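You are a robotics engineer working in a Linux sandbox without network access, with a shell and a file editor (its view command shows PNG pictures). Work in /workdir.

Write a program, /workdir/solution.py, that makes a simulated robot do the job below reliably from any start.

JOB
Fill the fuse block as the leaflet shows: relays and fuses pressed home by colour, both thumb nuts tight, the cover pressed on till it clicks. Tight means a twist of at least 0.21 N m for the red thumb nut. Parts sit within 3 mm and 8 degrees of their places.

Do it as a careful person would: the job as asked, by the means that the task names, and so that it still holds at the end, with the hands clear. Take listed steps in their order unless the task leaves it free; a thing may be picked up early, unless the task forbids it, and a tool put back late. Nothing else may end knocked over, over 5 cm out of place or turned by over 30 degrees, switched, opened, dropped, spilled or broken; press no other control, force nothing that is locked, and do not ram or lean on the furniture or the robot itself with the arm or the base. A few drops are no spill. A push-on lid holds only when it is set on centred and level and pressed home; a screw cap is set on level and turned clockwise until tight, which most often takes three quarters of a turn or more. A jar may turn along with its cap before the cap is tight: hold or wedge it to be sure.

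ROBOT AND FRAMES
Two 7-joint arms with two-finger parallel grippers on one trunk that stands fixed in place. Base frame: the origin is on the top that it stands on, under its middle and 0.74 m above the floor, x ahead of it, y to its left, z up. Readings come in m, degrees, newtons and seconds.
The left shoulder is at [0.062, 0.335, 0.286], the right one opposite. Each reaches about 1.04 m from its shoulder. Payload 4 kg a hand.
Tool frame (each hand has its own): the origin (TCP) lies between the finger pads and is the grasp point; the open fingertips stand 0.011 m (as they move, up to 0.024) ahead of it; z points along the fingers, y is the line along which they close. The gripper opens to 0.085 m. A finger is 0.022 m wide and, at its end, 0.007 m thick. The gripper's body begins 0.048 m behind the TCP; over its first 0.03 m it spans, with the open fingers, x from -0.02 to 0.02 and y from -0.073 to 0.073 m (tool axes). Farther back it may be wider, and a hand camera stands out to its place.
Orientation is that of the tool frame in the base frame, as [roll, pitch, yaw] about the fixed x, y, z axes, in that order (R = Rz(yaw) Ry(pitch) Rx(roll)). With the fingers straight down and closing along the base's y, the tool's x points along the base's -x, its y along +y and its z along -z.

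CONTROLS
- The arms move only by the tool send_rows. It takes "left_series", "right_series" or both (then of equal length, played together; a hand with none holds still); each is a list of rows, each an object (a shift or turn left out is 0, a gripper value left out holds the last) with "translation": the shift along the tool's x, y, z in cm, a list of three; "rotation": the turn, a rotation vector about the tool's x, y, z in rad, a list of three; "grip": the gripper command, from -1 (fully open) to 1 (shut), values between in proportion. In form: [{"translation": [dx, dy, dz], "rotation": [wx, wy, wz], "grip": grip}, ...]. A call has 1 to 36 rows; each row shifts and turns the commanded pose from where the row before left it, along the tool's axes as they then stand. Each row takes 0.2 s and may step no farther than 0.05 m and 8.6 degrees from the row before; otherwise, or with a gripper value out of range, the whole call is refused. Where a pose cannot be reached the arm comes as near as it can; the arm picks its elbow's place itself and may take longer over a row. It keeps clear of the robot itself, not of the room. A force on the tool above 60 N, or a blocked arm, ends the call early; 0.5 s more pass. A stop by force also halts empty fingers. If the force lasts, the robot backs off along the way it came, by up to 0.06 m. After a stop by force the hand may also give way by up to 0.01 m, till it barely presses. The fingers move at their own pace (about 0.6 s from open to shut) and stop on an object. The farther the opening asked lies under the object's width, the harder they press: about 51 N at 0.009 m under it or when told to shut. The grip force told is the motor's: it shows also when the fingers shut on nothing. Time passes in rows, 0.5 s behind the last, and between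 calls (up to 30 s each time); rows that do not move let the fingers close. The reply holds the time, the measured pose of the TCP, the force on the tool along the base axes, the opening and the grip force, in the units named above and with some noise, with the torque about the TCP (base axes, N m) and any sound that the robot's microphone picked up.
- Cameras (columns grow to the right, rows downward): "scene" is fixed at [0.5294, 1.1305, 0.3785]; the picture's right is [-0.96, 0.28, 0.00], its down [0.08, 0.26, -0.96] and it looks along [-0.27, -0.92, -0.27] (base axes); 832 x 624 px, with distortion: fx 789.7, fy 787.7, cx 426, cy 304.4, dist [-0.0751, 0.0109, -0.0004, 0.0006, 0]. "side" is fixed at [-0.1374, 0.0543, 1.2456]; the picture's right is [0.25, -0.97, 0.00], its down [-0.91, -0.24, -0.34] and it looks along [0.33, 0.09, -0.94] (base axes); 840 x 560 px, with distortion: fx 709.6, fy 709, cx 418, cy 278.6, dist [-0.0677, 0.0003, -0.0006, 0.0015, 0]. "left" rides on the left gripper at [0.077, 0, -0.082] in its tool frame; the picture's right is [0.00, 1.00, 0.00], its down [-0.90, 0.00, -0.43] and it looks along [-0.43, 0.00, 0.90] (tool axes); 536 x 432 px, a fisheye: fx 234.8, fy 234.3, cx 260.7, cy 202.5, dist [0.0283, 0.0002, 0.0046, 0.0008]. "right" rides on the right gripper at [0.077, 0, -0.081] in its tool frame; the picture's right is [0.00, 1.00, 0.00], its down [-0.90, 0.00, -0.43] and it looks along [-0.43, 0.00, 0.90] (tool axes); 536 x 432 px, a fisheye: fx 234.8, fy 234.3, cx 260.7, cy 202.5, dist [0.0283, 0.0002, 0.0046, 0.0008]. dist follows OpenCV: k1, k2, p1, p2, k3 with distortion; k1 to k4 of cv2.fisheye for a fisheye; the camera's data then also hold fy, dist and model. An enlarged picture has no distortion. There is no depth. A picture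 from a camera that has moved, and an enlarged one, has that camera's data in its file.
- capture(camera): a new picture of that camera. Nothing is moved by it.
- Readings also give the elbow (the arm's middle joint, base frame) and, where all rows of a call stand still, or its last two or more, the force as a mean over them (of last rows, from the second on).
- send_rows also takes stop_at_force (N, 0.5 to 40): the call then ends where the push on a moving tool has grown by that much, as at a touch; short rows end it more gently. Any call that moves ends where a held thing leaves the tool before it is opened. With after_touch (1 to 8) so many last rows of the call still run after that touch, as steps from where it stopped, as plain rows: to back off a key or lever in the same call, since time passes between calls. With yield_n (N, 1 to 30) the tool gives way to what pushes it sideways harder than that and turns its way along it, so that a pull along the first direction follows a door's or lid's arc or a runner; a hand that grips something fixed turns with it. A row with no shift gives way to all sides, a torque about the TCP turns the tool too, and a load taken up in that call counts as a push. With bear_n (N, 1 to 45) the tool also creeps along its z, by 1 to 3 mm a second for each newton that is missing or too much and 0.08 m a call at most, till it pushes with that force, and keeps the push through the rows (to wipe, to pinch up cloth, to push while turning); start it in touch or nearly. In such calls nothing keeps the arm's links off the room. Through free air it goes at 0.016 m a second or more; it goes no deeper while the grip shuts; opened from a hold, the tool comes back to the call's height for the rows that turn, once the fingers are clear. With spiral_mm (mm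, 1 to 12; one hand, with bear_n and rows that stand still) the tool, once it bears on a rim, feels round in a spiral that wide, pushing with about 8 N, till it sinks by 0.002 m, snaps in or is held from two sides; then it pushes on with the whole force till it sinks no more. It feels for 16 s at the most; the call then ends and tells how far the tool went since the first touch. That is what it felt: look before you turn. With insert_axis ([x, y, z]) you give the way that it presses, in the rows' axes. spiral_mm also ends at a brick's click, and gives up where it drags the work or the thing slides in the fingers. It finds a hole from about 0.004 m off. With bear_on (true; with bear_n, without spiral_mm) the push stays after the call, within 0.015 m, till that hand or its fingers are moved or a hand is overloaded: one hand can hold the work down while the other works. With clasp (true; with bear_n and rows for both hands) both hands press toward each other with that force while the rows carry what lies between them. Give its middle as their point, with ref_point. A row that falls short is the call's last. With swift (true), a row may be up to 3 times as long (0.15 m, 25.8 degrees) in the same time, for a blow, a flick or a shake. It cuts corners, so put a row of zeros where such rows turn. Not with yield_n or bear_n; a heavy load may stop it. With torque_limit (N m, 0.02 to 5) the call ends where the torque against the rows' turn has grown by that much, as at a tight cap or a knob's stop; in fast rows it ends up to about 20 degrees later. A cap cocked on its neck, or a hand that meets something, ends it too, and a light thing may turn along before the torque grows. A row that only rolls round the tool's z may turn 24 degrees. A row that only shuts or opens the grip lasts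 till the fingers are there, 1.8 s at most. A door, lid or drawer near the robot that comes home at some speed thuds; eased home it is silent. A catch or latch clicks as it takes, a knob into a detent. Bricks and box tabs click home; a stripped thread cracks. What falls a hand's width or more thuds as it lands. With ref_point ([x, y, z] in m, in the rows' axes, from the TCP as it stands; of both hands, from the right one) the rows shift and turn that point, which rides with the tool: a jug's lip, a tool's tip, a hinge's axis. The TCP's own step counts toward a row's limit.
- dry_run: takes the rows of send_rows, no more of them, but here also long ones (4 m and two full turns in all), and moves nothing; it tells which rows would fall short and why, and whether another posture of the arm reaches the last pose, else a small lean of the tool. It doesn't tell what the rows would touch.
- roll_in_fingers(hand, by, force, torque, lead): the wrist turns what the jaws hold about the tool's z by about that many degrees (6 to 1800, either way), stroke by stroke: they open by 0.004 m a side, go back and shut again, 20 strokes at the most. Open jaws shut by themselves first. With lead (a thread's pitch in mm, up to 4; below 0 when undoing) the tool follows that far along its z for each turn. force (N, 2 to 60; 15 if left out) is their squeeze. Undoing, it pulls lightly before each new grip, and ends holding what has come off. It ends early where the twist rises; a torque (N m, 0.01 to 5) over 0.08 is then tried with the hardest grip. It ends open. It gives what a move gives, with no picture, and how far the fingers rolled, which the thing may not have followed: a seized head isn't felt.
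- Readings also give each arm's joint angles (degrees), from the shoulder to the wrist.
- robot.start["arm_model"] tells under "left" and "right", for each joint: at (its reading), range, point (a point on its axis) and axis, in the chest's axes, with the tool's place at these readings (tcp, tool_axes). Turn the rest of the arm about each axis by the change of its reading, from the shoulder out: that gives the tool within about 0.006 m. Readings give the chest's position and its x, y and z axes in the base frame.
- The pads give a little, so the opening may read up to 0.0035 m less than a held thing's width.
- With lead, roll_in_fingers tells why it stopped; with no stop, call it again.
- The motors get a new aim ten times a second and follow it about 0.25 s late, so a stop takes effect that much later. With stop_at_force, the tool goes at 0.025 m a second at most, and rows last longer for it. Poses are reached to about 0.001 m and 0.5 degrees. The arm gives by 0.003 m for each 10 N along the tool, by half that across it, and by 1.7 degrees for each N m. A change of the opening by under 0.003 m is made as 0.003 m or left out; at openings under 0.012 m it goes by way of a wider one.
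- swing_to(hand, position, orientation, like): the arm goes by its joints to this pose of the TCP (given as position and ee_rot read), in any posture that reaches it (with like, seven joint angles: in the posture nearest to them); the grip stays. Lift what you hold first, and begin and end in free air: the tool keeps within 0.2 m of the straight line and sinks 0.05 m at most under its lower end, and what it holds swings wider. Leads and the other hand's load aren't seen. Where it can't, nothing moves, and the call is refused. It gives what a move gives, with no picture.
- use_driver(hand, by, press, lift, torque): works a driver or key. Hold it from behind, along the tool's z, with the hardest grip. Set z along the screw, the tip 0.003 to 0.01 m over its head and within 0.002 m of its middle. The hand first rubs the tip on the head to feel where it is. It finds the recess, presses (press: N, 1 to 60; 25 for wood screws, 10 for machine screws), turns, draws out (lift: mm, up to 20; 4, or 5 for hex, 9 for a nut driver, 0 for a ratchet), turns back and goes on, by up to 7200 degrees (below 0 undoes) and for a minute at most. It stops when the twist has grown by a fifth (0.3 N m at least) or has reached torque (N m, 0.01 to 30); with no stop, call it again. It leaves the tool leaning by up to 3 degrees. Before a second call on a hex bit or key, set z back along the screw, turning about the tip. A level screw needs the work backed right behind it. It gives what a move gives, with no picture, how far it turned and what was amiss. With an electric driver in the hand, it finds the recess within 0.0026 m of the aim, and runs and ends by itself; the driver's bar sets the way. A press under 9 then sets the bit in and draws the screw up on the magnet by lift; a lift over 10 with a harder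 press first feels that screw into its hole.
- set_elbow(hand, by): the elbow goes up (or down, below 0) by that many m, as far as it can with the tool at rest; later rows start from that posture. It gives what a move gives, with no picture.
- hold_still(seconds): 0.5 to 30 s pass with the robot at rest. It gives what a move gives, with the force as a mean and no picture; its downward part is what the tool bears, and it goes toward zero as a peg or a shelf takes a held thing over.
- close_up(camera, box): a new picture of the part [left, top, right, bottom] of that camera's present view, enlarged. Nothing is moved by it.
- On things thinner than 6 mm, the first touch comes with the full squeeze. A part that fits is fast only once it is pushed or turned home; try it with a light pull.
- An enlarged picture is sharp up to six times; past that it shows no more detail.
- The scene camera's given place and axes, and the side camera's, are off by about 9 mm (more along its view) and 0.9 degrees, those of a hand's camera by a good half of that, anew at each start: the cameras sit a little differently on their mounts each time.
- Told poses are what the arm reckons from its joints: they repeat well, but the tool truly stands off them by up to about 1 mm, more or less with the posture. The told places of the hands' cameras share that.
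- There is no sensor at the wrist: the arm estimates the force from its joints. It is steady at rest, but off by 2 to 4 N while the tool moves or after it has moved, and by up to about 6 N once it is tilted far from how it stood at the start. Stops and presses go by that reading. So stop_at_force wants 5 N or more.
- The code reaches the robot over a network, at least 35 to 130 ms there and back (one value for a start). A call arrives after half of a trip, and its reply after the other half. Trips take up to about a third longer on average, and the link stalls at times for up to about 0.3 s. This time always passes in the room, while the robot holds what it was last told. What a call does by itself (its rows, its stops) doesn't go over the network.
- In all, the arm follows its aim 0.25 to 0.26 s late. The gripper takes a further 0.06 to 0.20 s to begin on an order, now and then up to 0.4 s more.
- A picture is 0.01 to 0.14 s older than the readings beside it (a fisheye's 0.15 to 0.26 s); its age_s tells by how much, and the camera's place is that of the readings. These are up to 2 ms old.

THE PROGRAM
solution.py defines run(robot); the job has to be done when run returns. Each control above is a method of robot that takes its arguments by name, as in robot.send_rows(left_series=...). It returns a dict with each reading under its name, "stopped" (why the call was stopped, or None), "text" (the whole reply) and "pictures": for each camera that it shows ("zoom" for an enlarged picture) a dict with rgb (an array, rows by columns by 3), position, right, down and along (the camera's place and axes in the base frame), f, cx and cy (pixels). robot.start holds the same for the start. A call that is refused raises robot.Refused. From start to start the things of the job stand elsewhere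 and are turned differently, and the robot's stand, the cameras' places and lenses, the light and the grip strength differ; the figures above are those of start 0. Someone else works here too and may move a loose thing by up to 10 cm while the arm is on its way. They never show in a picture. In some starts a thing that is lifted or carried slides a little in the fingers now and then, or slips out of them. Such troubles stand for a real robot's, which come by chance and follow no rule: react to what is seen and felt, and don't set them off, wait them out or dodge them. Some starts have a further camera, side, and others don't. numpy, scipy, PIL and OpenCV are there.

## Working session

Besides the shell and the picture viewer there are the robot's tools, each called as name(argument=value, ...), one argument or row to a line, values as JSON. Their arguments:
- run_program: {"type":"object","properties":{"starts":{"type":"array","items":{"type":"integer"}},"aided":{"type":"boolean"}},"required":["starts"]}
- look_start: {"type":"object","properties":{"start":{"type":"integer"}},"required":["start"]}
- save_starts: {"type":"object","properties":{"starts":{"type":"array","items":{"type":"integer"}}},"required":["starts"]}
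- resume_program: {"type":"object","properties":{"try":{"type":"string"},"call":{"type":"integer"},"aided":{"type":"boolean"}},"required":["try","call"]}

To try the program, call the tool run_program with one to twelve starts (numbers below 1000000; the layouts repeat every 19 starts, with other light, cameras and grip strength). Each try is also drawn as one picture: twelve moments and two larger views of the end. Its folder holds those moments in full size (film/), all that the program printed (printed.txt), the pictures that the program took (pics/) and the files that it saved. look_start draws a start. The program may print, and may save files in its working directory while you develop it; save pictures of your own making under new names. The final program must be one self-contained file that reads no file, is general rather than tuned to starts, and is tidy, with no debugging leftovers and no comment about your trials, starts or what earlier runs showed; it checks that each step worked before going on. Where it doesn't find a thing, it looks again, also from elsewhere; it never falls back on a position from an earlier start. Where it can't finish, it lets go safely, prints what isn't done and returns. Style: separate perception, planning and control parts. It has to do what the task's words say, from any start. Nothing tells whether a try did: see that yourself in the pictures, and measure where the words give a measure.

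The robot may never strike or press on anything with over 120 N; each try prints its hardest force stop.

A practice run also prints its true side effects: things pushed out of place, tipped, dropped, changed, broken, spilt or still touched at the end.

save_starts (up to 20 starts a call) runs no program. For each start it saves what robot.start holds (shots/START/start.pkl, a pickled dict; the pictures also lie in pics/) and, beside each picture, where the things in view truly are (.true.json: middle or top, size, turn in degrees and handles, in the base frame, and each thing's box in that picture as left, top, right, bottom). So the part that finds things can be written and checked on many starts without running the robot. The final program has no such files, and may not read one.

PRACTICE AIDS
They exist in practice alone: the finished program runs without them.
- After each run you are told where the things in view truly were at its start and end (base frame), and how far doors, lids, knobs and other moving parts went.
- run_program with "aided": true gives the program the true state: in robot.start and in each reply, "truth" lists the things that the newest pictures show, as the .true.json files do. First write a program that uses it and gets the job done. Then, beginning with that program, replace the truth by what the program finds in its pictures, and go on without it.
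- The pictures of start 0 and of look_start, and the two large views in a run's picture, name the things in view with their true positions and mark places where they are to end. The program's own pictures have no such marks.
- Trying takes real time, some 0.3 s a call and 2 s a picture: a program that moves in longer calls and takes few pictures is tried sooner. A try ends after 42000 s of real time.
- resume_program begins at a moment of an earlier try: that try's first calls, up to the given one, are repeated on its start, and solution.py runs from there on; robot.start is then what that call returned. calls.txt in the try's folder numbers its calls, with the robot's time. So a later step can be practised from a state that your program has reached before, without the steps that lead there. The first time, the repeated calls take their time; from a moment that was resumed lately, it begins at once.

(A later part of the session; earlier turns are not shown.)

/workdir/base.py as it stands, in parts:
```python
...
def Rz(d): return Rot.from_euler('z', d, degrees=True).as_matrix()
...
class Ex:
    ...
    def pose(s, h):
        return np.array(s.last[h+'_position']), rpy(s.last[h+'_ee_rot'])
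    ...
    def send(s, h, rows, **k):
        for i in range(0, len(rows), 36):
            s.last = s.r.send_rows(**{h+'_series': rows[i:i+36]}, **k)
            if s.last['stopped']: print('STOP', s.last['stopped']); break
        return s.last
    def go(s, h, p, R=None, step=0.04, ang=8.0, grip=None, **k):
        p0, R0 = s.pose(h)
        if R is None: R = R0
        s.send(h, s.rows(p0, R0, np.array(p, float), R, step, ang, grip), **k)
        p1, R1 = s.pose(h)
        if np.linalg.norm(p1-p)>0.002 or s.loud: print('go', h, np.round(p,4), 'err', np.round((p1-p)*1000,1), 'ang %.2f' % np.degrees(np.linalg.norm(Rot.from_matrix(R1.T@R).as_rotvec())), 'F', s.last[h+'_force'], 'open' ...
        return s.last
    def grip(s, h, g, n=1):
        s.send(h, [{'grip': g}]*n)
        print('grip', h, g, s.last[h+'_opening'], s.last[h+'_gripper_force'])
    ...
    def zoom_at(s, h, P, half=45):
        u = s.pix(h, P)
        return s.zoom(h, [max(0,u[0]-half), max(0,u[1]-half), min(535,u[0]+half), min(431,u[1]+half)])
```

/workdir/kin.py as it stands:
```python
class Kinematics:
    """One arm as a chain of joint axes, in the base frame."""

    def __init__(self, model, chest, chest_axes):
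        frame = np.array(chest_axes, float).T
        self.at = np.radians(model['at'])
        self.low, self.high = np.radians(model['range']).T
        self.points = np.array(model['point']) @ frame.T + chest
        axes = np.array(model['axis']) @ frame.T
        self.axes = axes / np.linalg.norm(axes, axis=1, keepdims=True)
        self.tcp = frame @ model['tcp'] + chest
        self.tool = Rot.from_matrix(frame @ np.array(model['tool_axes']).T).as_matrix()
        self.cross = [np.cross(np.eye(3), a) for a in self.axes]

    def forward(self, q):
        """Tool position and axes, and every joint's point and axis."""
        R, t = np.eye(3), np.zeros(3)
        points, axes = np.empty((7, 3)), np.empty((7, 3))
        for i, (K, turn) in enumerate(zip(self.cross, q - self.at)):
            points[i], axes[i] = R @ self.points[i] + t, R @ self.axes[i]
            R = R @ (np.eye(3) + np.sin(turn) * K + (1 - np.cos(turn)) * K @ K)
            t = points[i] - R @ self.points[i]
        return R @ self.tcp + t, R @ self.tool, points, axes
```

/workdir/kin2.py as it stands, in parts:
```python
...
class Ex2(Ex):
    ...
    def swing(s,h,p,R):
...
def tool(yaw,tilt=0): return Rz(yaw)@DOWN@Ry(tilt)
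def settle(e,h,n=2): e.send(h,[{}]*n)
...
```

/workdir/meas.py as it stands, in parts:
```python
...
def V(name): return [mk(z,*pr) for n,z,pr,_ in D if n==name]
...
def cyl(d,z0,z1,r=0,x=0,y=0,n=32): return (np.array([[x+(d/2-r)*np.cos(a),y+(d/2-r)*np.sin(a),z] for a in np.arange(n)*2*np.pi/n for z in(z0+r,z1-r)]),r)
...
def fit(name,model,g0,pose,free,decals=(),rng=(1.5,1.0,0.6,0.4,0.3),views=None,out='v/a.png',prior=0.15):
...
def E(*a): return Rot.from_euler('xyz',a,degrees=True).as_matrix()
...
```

View /workdir/v/a.png

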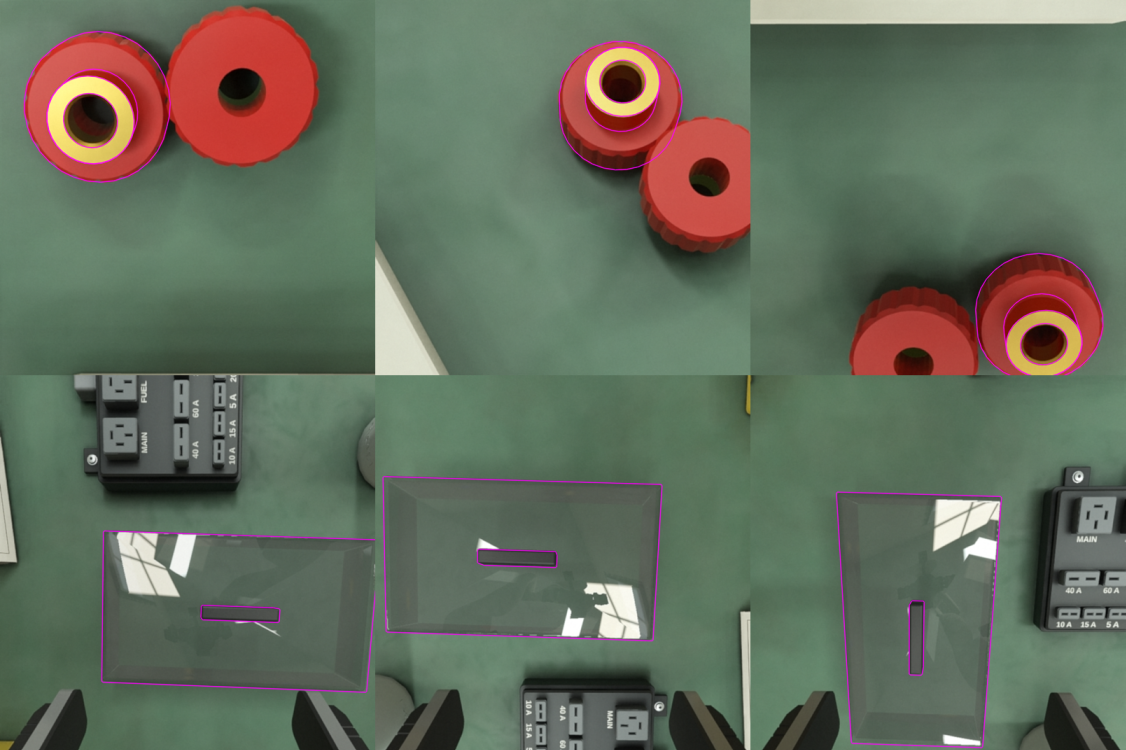

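View /workdir/v/b.png

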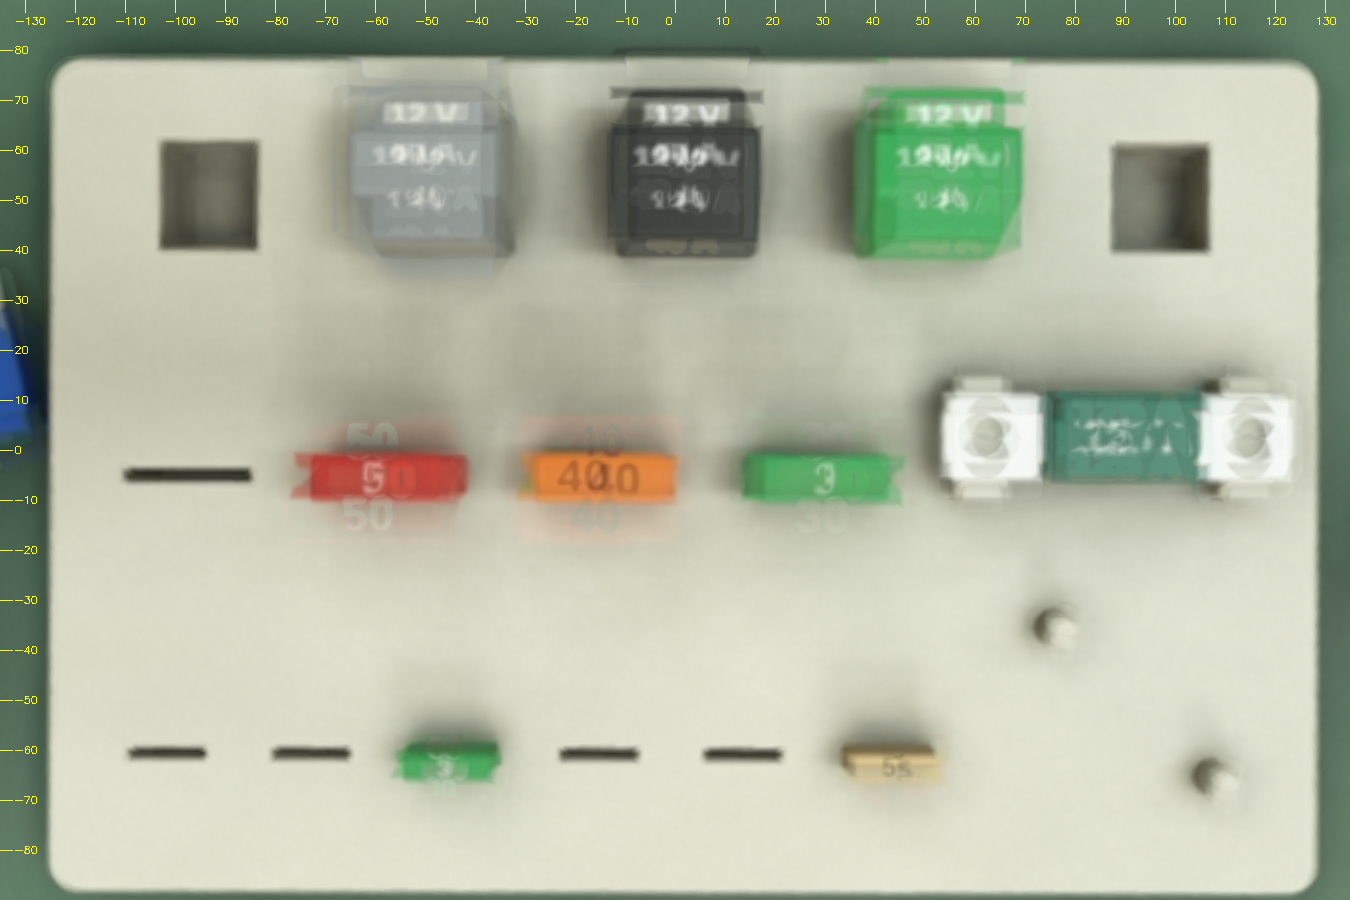

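```bash
cd /workdir
cat > meas4.py <<'E'
from meas2 import *
def nut(D,hh,hole): return [cyl(D,18-hh,18,.6),cyl(hole,18,18.01)]
fit('nut',nut,dict(D=27.5,hh=11.,hole=8.),(np.array([172.,-157.5,0]),E(0,0,0)),np.array([1,1,1,0,0,0]),decals=(1,),rng=(3,2,1.5,1,.6,.4,.3),prior=0.05)
x=np.load('cal14.npy'); Rb=E(0,0,x[8]); ob=np.r_[x[6:8],0]
Vs=V('stud')+V('cover')+V('maxi')[:3]
for v in Vs: print(Rb.T@(v['c']*1000-ob))
E
python3 meas4.py
```

```text
nut mad 0.078 t [ 171.97 -157.27   -0.39] rpy [0. 0. 0.] {'D': 27.59, 'hh': 10.04, 'hole': 8.55}
[  7.56 -82.   200.97]
[111.49 -80.3  214.47]
[-239.04 -163.25  321.77]
[-248.44  -69.25  337.29]
[-232.17  -68.43  337.11]
[-238.88  -25.09  333.72]
[-176.05  -68.65  226.44]
[157.88 -62.13 153.03]
[118.14  12.48 165.19]
[203.2  -17.17 165.07]
```

```bash
cd /workdir; cat >> kin2.py <<'E'
def G(w): return float(np.clip(1-w/0.0425,-1,1))
def tip(w): return 0.0105+np.sqrt(0.0571**2-(w/2-0.0049)**2)-0.043
def extra(r):
    skip=('t:','left_ee','right_','left_joint','left_elbow','chest','left joints','left_wrist')
    return ' | '.join(l for l in r['text'].split('\n') if not l.startswith(skip))
def fine(e,h,p,R,tol=0.0004,n=4):
    e.go(h,p,R)
    for k in range(n):
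        p1,R1=e.pose(h)
        if np.linalg.norm(p1-p)<tol: break
        e.go(h,p,R)
    print('  fine',k,np.round((e.pose(h)[0]-p)*1000,1))
E
cat base.py kin.py kin2.py > solution.py; cat >> solution.py <<'E'
def run(robot):
    e = Ex2(robot); h='left'
    Rb=Rz(-90.18); ob=np.array([0.35799,0.23982,0])
    def B(x,y,z): return ob+Rb@np.array([x,y,z])/1000
    up=np.array([0,0,1.])
    e.swing('right',[0.35,-0.55,0.33],tool(90))
    e.swing('left',[0.33,-0.1,0.30],tool(90))
    def pick(P,R,w,depth):
        P=np.array(P); g=P+up*(tip(w)-depth)
        e.go(h,[*g[:2],0.13],R,grip=G(w+0.012)); fine(e,h,g,R)
        e.grip(h,1); print('  ',extra(e.last)); off=e.pose(h)[0]-P
        e.go(h,g+up*0.09,R); print('  ',extra(e.last))
        return off
    def put(T,R,hover,force,dx=(0,0),spiral=3):
        T=T+[dx[0]/1000,dx[1]/1000,0]
        e.go(h,T+up*(hover+0.03),R); fine(e,h,T+up*hover,R); settle(e,h)
        e.zoom_at(h,T-up*0.025,60)
        t0=e.last['t']
        e.send(h,[{}]*10,bear_n=force,**({'spiral_mm':spiral} if spiral else {}))
        print('  PUT dt %.1f'%(e.last['t']-t0),'off',np.round((e.pose(h)[0]-T)*1000,1),extra(e.last))
        e.zoom_at(h,T-up*0.025,60)
    def pull(w):
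        p,R=e.pose(h)
        e.send(h,[{'translation':[0,0,-0.05]}]*3+[{}]*3); print('  PULL',np.round((e.pose(h)[0]-p)*1000,1),extra(e.last))
    def release(w):
        e.grip(h,G(w+0.008)); p,R=e.pose(h); e.go(h,p+up*0.06); settle(e,h); e.zoom_at(h,p-up*0.03,50); e.go(h,[*p[:2],0.15])
    R=tool(90-0.18)
    print('MAIN'); off=pick([0.3329,-0.1557,0.034],tool(90),0.0165,0.009)
    put(B(80.45,-81,50)+off,R,0.020,8); release(0.0165)
    print('NUT'); off=pick([0.172,-0.1573,0.018],tool(90),0.0277,0.009)
    put(B(55.2,-81,63)+off,R,0.020,8)
    for k in range(3):
        t0=e.last['t']
        e.last=robot.roll_in_fingers(hand=h,by=1800,force=15,torque=0.3,lead=1.25); print('  ROLL dt %.1f'%(e.last['t']-t0),extra(e.last)); print(e.last['text'])
        settle(e,h); e.zoom_at(h,B(55.2,-81,55),60)
        if 'twist' in e.last['text'] or k==1: break
    release(0.03)
    p,_=e.pose(h); e.swing(h,[*p[:2],0.2],R)
    print('RELAY'); off=pick([0.383,-0.072,0.043],tool(90),0.028,0.016)
    put(B(47.5,0,73)+off,R,0.013,30); pull(0.028); release(0.028)
    print('RELAY2'); off=pick([0.383,-0.120,0.043],tool(90),0.028,0.016)
    put(B(0,0,73)+off,R,0.013,30,(1.5,1)); pull(0.028); release(0.028)
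    print('MAXI'); off=pick([0.325,-0.014,0.0396],tool(90),0.009,0.012)
    put(B(13.95,-58.3,71)+off,R,0.0146,30); pull(0.009); release(0.009)
    print('BLADE'); off=pick([0.269,-0.026,0.0302],tool(90),0.005,0.008)
    put(B(21,-95.05,55.6)+off,R,0.0085,30); pull(0.005); release(0.005)
    print('BLADE2'); off=pick([0.269,-0.113,0.0302],tool(90),0.005,0.008)
    put(B(-4.8,-95.05,55.6)+off,R,0.0085,30,(1.5,0)); pull(0.005); release(0.005)
E
```

```text
(no output)
```

run_program(
  starts=[14],
)

```text
start 14: the program ran to its end; ended at 348 s after 156 calls; force stops 0; side effects: none; picture: runs/008_start14/film.png
truly, at the start (base frame, m): main fuse middle [0.333, -0.156, 0.028], turned -90.0 degrees; black plug-in relay middle [0.383, -0.072, 0.025], turned -90.0 degrees; grey plug-in relay middle [0.476, -0.036, 0.014], turned 162.0 degrees; green plug-in relay middle [0.383, -0.12, 0.025], turned -90.0 degrees; black plug-in relay middle [0.311, -0.241, 0.014], turned 24.0 degrees; grey plug-in relay middle [0.383, -0.024, 0.025], turned -90.0 degrees; orange maxi fuse middle [0.325, -0.056, 0.023], turned -90.0 degrees; blue maxi fuse middle [0.348, 0.082, 0.004], turned -77.0 degrees; green maxi fuse middle [0.325, -0.098, 0.023], turned -90.0 degrees; red maxi fuse middle [0.325, -0.014, 0.023], turned -90.0 degrees; red blade fuse middle [0.15, 0.065, 0.002], turned -156.0 degrees; blue blade fuse middle [0.118, 0.185, 0.002], turned 9.0 degrees; beige blade fuse middle [0.269, -0.113, 0.021], turned -90.0 degrees; yellow blade fuse middle [0.211, 0.09, 0.002], turned -25.0 degrees; blue blade fuse middle [0.099, 0.027, 0.002], turned 31.0 degrees; green blade fuse middle [0.269, -0.026, 0.021], turned -90.0 degrees
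truly, at the end (base frame, m): main fuse middle [0.277, 0.158, 0.045], turned -89.0 degrees; black plug-in relay middle [0.359, 0.192, 0.056], turned -90.0 degrees; grey plug-in relay middle [0.476, -0.036, 0.014], turned 162.0 degrees; green plug-in relay middle [0.359, 0.24, 0.055], turned -90.0 degrees; black plug-in relay middle [0.311, -0.241, 0.014], turned 24.0 degrees; grey plug-in relay middle [0.383, -0.024, 0.025], turned -90.0 degrees; orange maxi fuse middle [0.325, -0.056, 0.023], turned -90.0 degrees; blue maxi fuse middle [0.348, 0.082, 0.004], turned -77.0 degrees; green maxi fuse middle [0.325, -0.098, 0.023], turned -90.0 degrees; red maxi fuse middle [0.3, 0.226, 0.054], turned -90.0 degrees; red blade fuse middle [0.15, 0.065, 0.002], turned -156.0 degrees; blue blade fuse middle [0.118, 0.185, 0.002], turned 9.0 degrees; beige blade fuse middle [0.263, 0.245, 0.051], turned -90.0 degrees; yellow blade fuse middle [0.211, 0.09, 0.002], turned -25.0 degrees; blue blade fuse middle [0.099, 0.027, 0.002], turned 31.0 degrees; green blade fuse middle [0.263, 0.219, 0.049], turned -90.0 degrees
eft_mean force: [0.13, 2.15, -1.0] | left_opening: 0.0051 | left_gripper_force: 50.6
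   left_position: [0.2685, -0.0262, 0.1376] | left_force: [1.2, 0.7, -2.2] | left_opening: 0.0051 | left_gripper_force: 51.0
  fine 3 [ 0.1 -0.2 -0.9]
STOP stopped in row 10 (left hand): it sank and bears again, or is held from two sides; the commanded pose is now the measured one
  PUT dt 7.8 off [-0.4 -1.9  2. ] left_position: [0.2628, 0.217, 0.074] | left_force: [0.9, 2.2, -3.2] | left_mean force: [-0.12, 2.29, 7.01] | left_opening: 0.0051 | left_gripper_force: 50.9 | the left tool went since the first touch: [-0.0003, -0.0017, -0.0038] | stopped in row 10 (left hand): it sank and bears again, or is held from two sides; the commanded pose is now the measured one
  PULL [0. 0. 0.] left_position: [0.2628, 0.217, 0.074] | left_force: [0.9, 1.8, -9.0] | left_mean force: [1.05, 1.73, -8.97] | left_opening: 0.0051 | left_gripper_force: 50.7
grip left 0.6941176470588235 0.0128 0.1
go left [0.2628 0.217  0.134 ] err [-0.5  0.3  3.1] ang 0.10 F [0.5, 0.9, -2.0] open 0.0128 j [21.8, 8.1, -10.7, 136.7, 5.7, 36.7, 53.1]
BLADE2
go left [ 0.269 -0.113  0.13 ] err [1.8 0.5 1. ] ang 0.22 F [-0.7, 0.9, -1.9] open 0.0166 j [55.7, 35.8, -13.8, 92.2, 10.2, 53.2, 16.7]
  fine 3 [ 0.3 -0.3  0.1]
grip left 1 0.0051 51.2
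   left_position: [0.2693, -0.1133, 0.0467] | left_force: [-0.4, 0.4, -2.9] | left_mean force: [-0.42, 0.37, -2.76] | left_opening: 0.0051 | left_gripper_force: 51.2
   left_position: [0.2692, -0.1124, 0.1379] | left_force: [0.1, -0.5, -1.7] | left_opening: 0.0051 | left_gripper_force: 51.1
go left [0.2648 0.2446 0.1106] err [-3.1  0.8 -1.1] ang 0.47 F [1.1, 0.5, -2.3] open 0.0051 j [8.6, 11.4, -15.4, 142.1, 6.0, 27.2, 60.8]
  fine 3 [0.  0.8 0. ]
STOP stopped in row 10 (left hand): it sank and bears again, or is held from two sides; the commanded pose is now the measured one
  PUT dt 10.9 off [-2.   0.2  4.2] left_position: [0.2628, 0.2448, 0.0763] | left_force: [0.3, 1.7, 0.8] | left_mean force: [-0.03, 1.51, 9.53] | left_opening: 0.0051 | left_gripper_force: 50.8 | the left tool went since the first touch: [-0.0022, -0.0006, -0.0021] | stopped in row 10 (left hand): it sank and bears again, or is held from two sides; the commanded pose is now the measured one
  PULL [0. 0. 0.] left_position: [0.2628, 0.2448, 0.0763] | left_force: [0.2, 1.4, -2.8] | left_mean force: [0.31, 1.39, -2.82] | left_opening: 0.0051 | left_gripper_force: 51.0
grip left 0.6941176470588235 0.0128 0.0
```

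```bash
cd /workdir; cut -c1-600 runs/008*/printed.txt | grep -vE "^(right_|chest|left_(ee|joint|elbow))"; ls runs/008*/pics/*zoom.png
```

```text
swing right [ 0.35 -0.55  0.33] err [0.2 0.  0.5] dt 10.1 like [-37.   8.   0.  94.   0.  78. -53.] got [-33.4, 7.5, 4.7, 94.1, -0.7, 78.4, -51.7] None
swing left [ 0.33 -0.1   0.3 ] err [-0.3  0.   0. ] dt 6.2 like [58. 28.  0. 71. -0. 81. 32.] got [56.4, 27.9, -2.3, 71.0, 1.1, 81.0, 31.4] None
MAIN
  fine 3 [ 0.2  1.1 -0. ]
grip left 1 0.0166 53.9
   left_position: [0.3331, -0.1547, 0.0496] | left_force: [0.4, 1.8, -2.4] | left_mean force: [0.35, 1.74, -2.38] | left_opening: 0.0166 | left_gripper_force: 53.9
   left_position: [0.3327, -0.1559, 0.1408] | left_force: [-0.4, 2.2, -2.0] | left_opening: 0.0166 | left_gripper_force: 54.4
  fine 3 [-0.3  0.2 -0.4]
STOP stopped in row 10 (left hand): it sank and bears again, or is held from two sides; the commanded pose is now the measured one
  PUT dt 6.7 off [-0.4 -0.9  1.2] left_position: [0.2765, 0.1597, 0.0668] | left_force: [0.3, 1.7, -0.1] | left_mean force: [0.55, 0.43, 5.26] | left_opening: 0.0166 | left_gripper_force: 53.5 | the left tool went since the first touch: [-0.0001, -0.001, -0.0001] | stopped in row 10 (left hand): it sank and bears again, or is held from two sides; the commanded pose is now the measured one
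grip left 0.42352941176470593 0.025 0.2
NUT
  fine 0 [ 0.   0.1 -0.3]
grip left 1 0.0275 53.5
   left_position: [0.1722, -0.1571, 0.0337] | left_force: [-0.4, 1.9, -0.5] | left_mean force: [-0.04, 1.89, -0.56] | left_opening: 0.0275 | left_gripper_force: 53.5
   left_position: [0.1718, -0.1575, 0.1232] | left_force: [0.8, 0.5, -1.3] | left_opening: 0.0275 | left_gripper_force: 53.9
go left [0.277  0.1851 0.1287] err [-2.1  1.   0.4] ang 0.10 F [0.1, 0.0, -1.6] open 0.0275 j [29.1, 11.4, -5.2, 134.5, 2.0, 34.2, 54.3]
  fine 0 [ 0.3 -0.1 -0. ]
  PUT dt 18.0 off [-0.4 -1.   7.9] left_position: [0.2766, 0.1841, 0.0866] | left_force: [4.1, 7.0, 9.7] | left_mean force: [0.87, 0.69, 6.23] | left_opening: 0.0275 | left_gripper_force: 53.7 | the left tool went since the first touch: [-0.0002, -0.0001, -0.0006]
  ROLL dt 61.7 left_position: [0.2763, 0.1847, 0.0841] | left_force: [1.3, 1.3, -0.5] | left_mean force: [0.8, 1.1, -1.23] | left_opening: 0.0413 | left_gripper_force: 0.0 | fingers rolled: 900.0 | strokes: 6
t: 133.0
left_position: [0.2763, 0.1847, 0.0841]
left_force: [1.3, 1.3, -0.5]
left_mean force: [0.8, 1.1, -1.23]
left_wrist_torque: [-0.11, 0.08, -0.12]
left_opening: 0.0413
left_gripper_force: 0.0
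fingers rolled: 900.0
strokes: 6
  ROLL dt 59.4 left_position: [0.2765, 0.1843, 0.0821] | left_force: [0.2, 1.7, -0.4] | left_mean force: [0.39, 1.39, -0.36] | left_opening: 0.0413 | left_gripper_force: 0.1 | fingers rolled: 720.0 | strokes: 5
t: 193.3
left_position: [0.2765, 0.1843, 0.0821]
left_force: [0.2, 1.7, -0.4]
left_mean force: [0.39, 1.39, -0.36]
left_wrist_torque: [-0.22, -0.07, 0.04]
left_opening: 0.0413
left_gripper_force: 0.1
fingers rolled: 720.0
strokes: 5
grip left 0.10588235294117654 0.0381 0.1
swing left [0.277 0.184 0.2  ] err [-0.2  0.1 -0.2] dt 6.4 like [ 34.   2.   0. 127.  -0.  51.  56.] got [28.1, 2.4, -6.0, 126.3, 0.7, 51.3, 55.8] None
RELAY
  fine 3 [-0.4  0.2 -1. ]
grip left 1 0.0282 54.3
   left_position: [0.3824, -0.0719, 0.0512] | left_force: [-0.8, 1.2, 0.8] | left_mean force: [-0.8, 1.26, -0.59] | left_opening: 0.0282 | left_gripper_force: 54.3
   left_position: [0.3827, -0.0718, 0.1405] | left_force: [0.2, 0.8, -2.0] | left_opening: 0.0282 | left_gripper_force: 54.4
  fine 0 [-0.1  0.1 -0.2]
STOP stopped in row 10 (left hand): it sank and bears again, or is held from two sides; the commanded pose is now the measured one
  PUT dt 12.0 off [ 1.5 -2.2  0.4] left_position: [0.3587, 0.1902, 0.0816] | left_force: [-0.7, 1.1, -0.8] | left_mean force: [0.02, 0.91, 9.19] | left_opening: 0.0282 | left_gripper_force: 53.7 | the left tool went since the first touch: [0.0002, -0.0015, -0.0075] | heard: snap | stopped in row 10 (left hand): it sank and bears again, or is held from two sides; the commanded pose is now the measured one
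  PULL [0. 0. 0.] left_position: [0.3587, 0.1902, 0.0816] | left_force: [-0.2, 0.8, -4.3] | left_mean force: [-0.15, 0.87, -4.19] | left_opening: 0.0282 | left_gripper_force: 54.3
grip left 0.15294117647058825 0.0365 0.0
RELAY2
  fine 3 [-0.4 -0.2 -0.9]
grip left 1 0.0282 53.7
   left_position: [0.3826, -0.1202, 0.0501] | left_force: [1.2, 1.6, -1.1] | left_mean force: [1.12, 1.69, -1.33] | left_opening: 0.0282 | left_gripper_force: 53.7
   left_position: [0.3827, -0.1195, 0.1416] | left_force: [0.0, 1.2, -0.7] | left_opening: 0.0282 | left_gripper_force: 53.8
  fine 1 [-0.1 -0.   0.2]
STOP stopped in row 10 (left hand): it sank and bears again, or is held from two sides; the commanded pose is now the measured one
  PUT dt 6.0 off [-0.4 -1.   0.5] left_position: [0.3587, 0.2396, 0.0806] | left_force: [0.5, 1.4, 0.4] | left_mean force: [-1.0, 0.7, 10.72] | left_opening: 0.0282 | left_gripper_force: 53.3 | the left tool went since the first touch: [-0.0013, -0.0014, -0.011] | heard: snap | stopped in row 10 (left hand): it sank and bears again, or is held from two sides; the commanded pose is now the measured one
  PULL [0. 0. 0.] left_position: [0.3587, 0.2396, 0.0806] | left_force: [0.7, 1.0, -3.6] | left_mean force: [0.8, 1.03, -3.53] | left_opening: 0.0282 | left_gripper_force: 54.1
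grip left 0.15294117647058825 0.0365 0.0
MAXI
  fine 3 [ 0.1 -0.7 -0.6]
grip left 1 0.009 53.3
   left_position: [0.3251, -0.0148, 0.0516] | left_force: [-0.2, 0.4, -0.2] | left_mean force: [-0.21, 0.46, -0.52] | left_opening: 0.009 | left_gripper_force: 53.3
   left_position: [0.3244, -0.0136, 0.1428] | left_force: [-0.4, 1.3, -1.8] | left_opening: 0.009 | left_gripper_force: 53.8
  fine 3 [-0.1  0.8  0.4]
STOP stopped in row 10 (left hand): it sank and bears again, or is held from two sides; the commanded pose is now the measured one
  PUT dt 4.0 off [ 0.2 -0.3  0.3] left_position: [0.2999, 0.225, 0.0833] | left_force: [1.7, 2.3, 1.5] | left_mean force: [-0.5, 1.34, 10.42] | left_opening: 0.009 | left_gripper_force: 53.6 | the left tool went since the first touch: [0.0002, -0.0001, -0.0085] | heard: snap | stopped in row 10 (left hand): it sank and bears again, or is held from two sides; the commanded pose is now the measured one
  PULL [0. 0. 0.] left_position: [0.2999, 0.225, 0.0833] | left_force: [2.1, 2.1, -2.7] | left_mean force: [2.08, 2.16, -2.58] | left_opening: 0.009 | left_gripper_force: 53.6
grip left 0.6 0.0173 0.0
BLADE
  fine 0 [ 0.2 -0.1 -0. ]
grip left 1 0.0051 50.6
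   left_position: [0.2693, -0.0262, 0.0466] | left_force: [0.1, 2.2, -1.0] | left_mean force: [0.13, 2.15, -1.0] | left_opening: 0.0051 | left_gripper_force: 50.6
   left_position: [0.2685, -0.0262, 0.1376] | left_force: [1.2, 0.7, -2.2] | left_opening: 0.0051 | left_gripper_force: 51.0
  fine 3 [ 0.1 -0.2 -0.9]
STOP stopped in row 10 (left hand): it sank and bears again, or is held from two sides; the commanded pose is now the measured one
  PUT dt 7.8 off [-0.4 -1.9  2. ] left_position: [0.2628, 0.217, 0.074] | left_force: [0.9, 2.2, -3.2] | left_mean force: [-0.12, 2.29, 7.01] | left_opening: 0.0051 | left_gripper_force: 50.9 | the left tool went since the first touch: [-0.0003, -0.0017, -0.0038] | stopped in row 10 (left hand): it sank and bears again, or is held from two sides; the commanded pose is now the measured one
  PULL [0. 0. 0.] left_position: [0.2628, 0.217, 0.074] | left_force: [0.9, 1.8, -9.0] | left_mean force: [1.05, 1.73, -8.97] | left_opening: 0.0051 | left_gripper_force: 50.7
grip left 0.6941176470588235 0.0128 0.1
go left [0.2628 0.217  0.134 ] err [-0.5  0.3  3.1] ang 0.10 F [0.5, 0.9, -2.0] open 0.0128 j [21.8, 8.1, -10.7, 136.7, 5.7, 36.7, 53.1]
BLADE2
go left [ 0.269 -0.113  0.13 ] err [1.8 0.5 1. ] ang 0.22 F [-0.7, 0.9, -1.9] open 0.0166 j [55.7, 35.8, -13.8, 92.2, 10.2, 53.2, 16.7]
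  fine 3 [ 0.3 -0.3  0.1]
grip left 1 0.0051 51.2
   left_position: [0.2693, -0.1133, 0.0467] | left_force: [-0.4, 0.4, -2.9] | left_mean force: [-0.42, 0.37, -2.76] | left_opening: 0.0051 | left_gripper_force: 51.2
   left_position: [0.2692, -0.1124, 0.1379] | left_force: [0.1, -0.5, -1.7] | left_opening: 0.0051 | left_gripper_force: 51.1
go left [0.2648 0.2446 0.1106] err [-3.1  0.8 -1.1] ang 0.47 F [1.1, 0.5, -2.3] open 0.0051 j [8.6, 11.4, -15.4, 142.1, 6.0, 27.2, 60.8]
  fine 3 [0.  0.8 0. ]
STOP stopped in row 10 (left hand): it sank and bears again, or is held from two sides; the commanded pose is now the measured one
  PUT dt 10.9 off [-2.   0.2  4.2] left_position: [0.2628, 0.2448, 0.0763] | left_force: [0.3, 1.7, 0.8] | left_mean force: [-0.03, 1.51, 9.53] | left_opening: 0.0051 | left_gripper_force: 50.8 | the left tool went since the first touch: [-0.0022, -0.0006, -0.0021] | stopped in row 10 (left hand): it sank and bears again, or is held from two sides; the commanded pose is now the measured one
  PULL [0. 0. 0.] left_position: [0.2628, 0.2448, 0.0763] | left_force: [0.2, 1.4, -2.8] | left_mean force: [0.31, 1.39, -2.82] | left_opening: 0.0051 | left_gripper_force: 51.0
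grip left 0.6941176470588235 0.0128 0.0
runs/008_start14/pics/023_zoom.png
runs/008_start14/pics/026_zoom.png
runs/008_start14/pics/030_zoom.png
runs/008_start14/pics/041_zoom.png
runs/008_start14/pics/044_zoom.png
runs/008_start14/pics/048_zoom.png
runs/008_start14/pics/052_zoom.png
runs/008_start14/pics/056_zoom.png
runs/008_start14/pics/072_zoom.png
runs/008_start14/pics/075_zoom.png
runs/008_start14/pics/080_zoom.png
runs/008_start14/pics/095_zoom.png
runs/008_start14/pics/098_zoom.png
runs/008_start14/pics/103_zoom.png
runs/008_start14/pics/121_zoom.png
runs/008_start14/pics/123_zoom.png
runs/008_start14/pics/129_zoom.png
runs/008_start14/pics/142_zoom.png
runs/008_start14/pics/145_zoom.png
runs/008_start14/pics/150_zoom.png
runs/008_start14/pics/168_zoom.png
runs/008_start14/pics/171_zoom.png
runs/008_start14/pics/176_zoom.png
```

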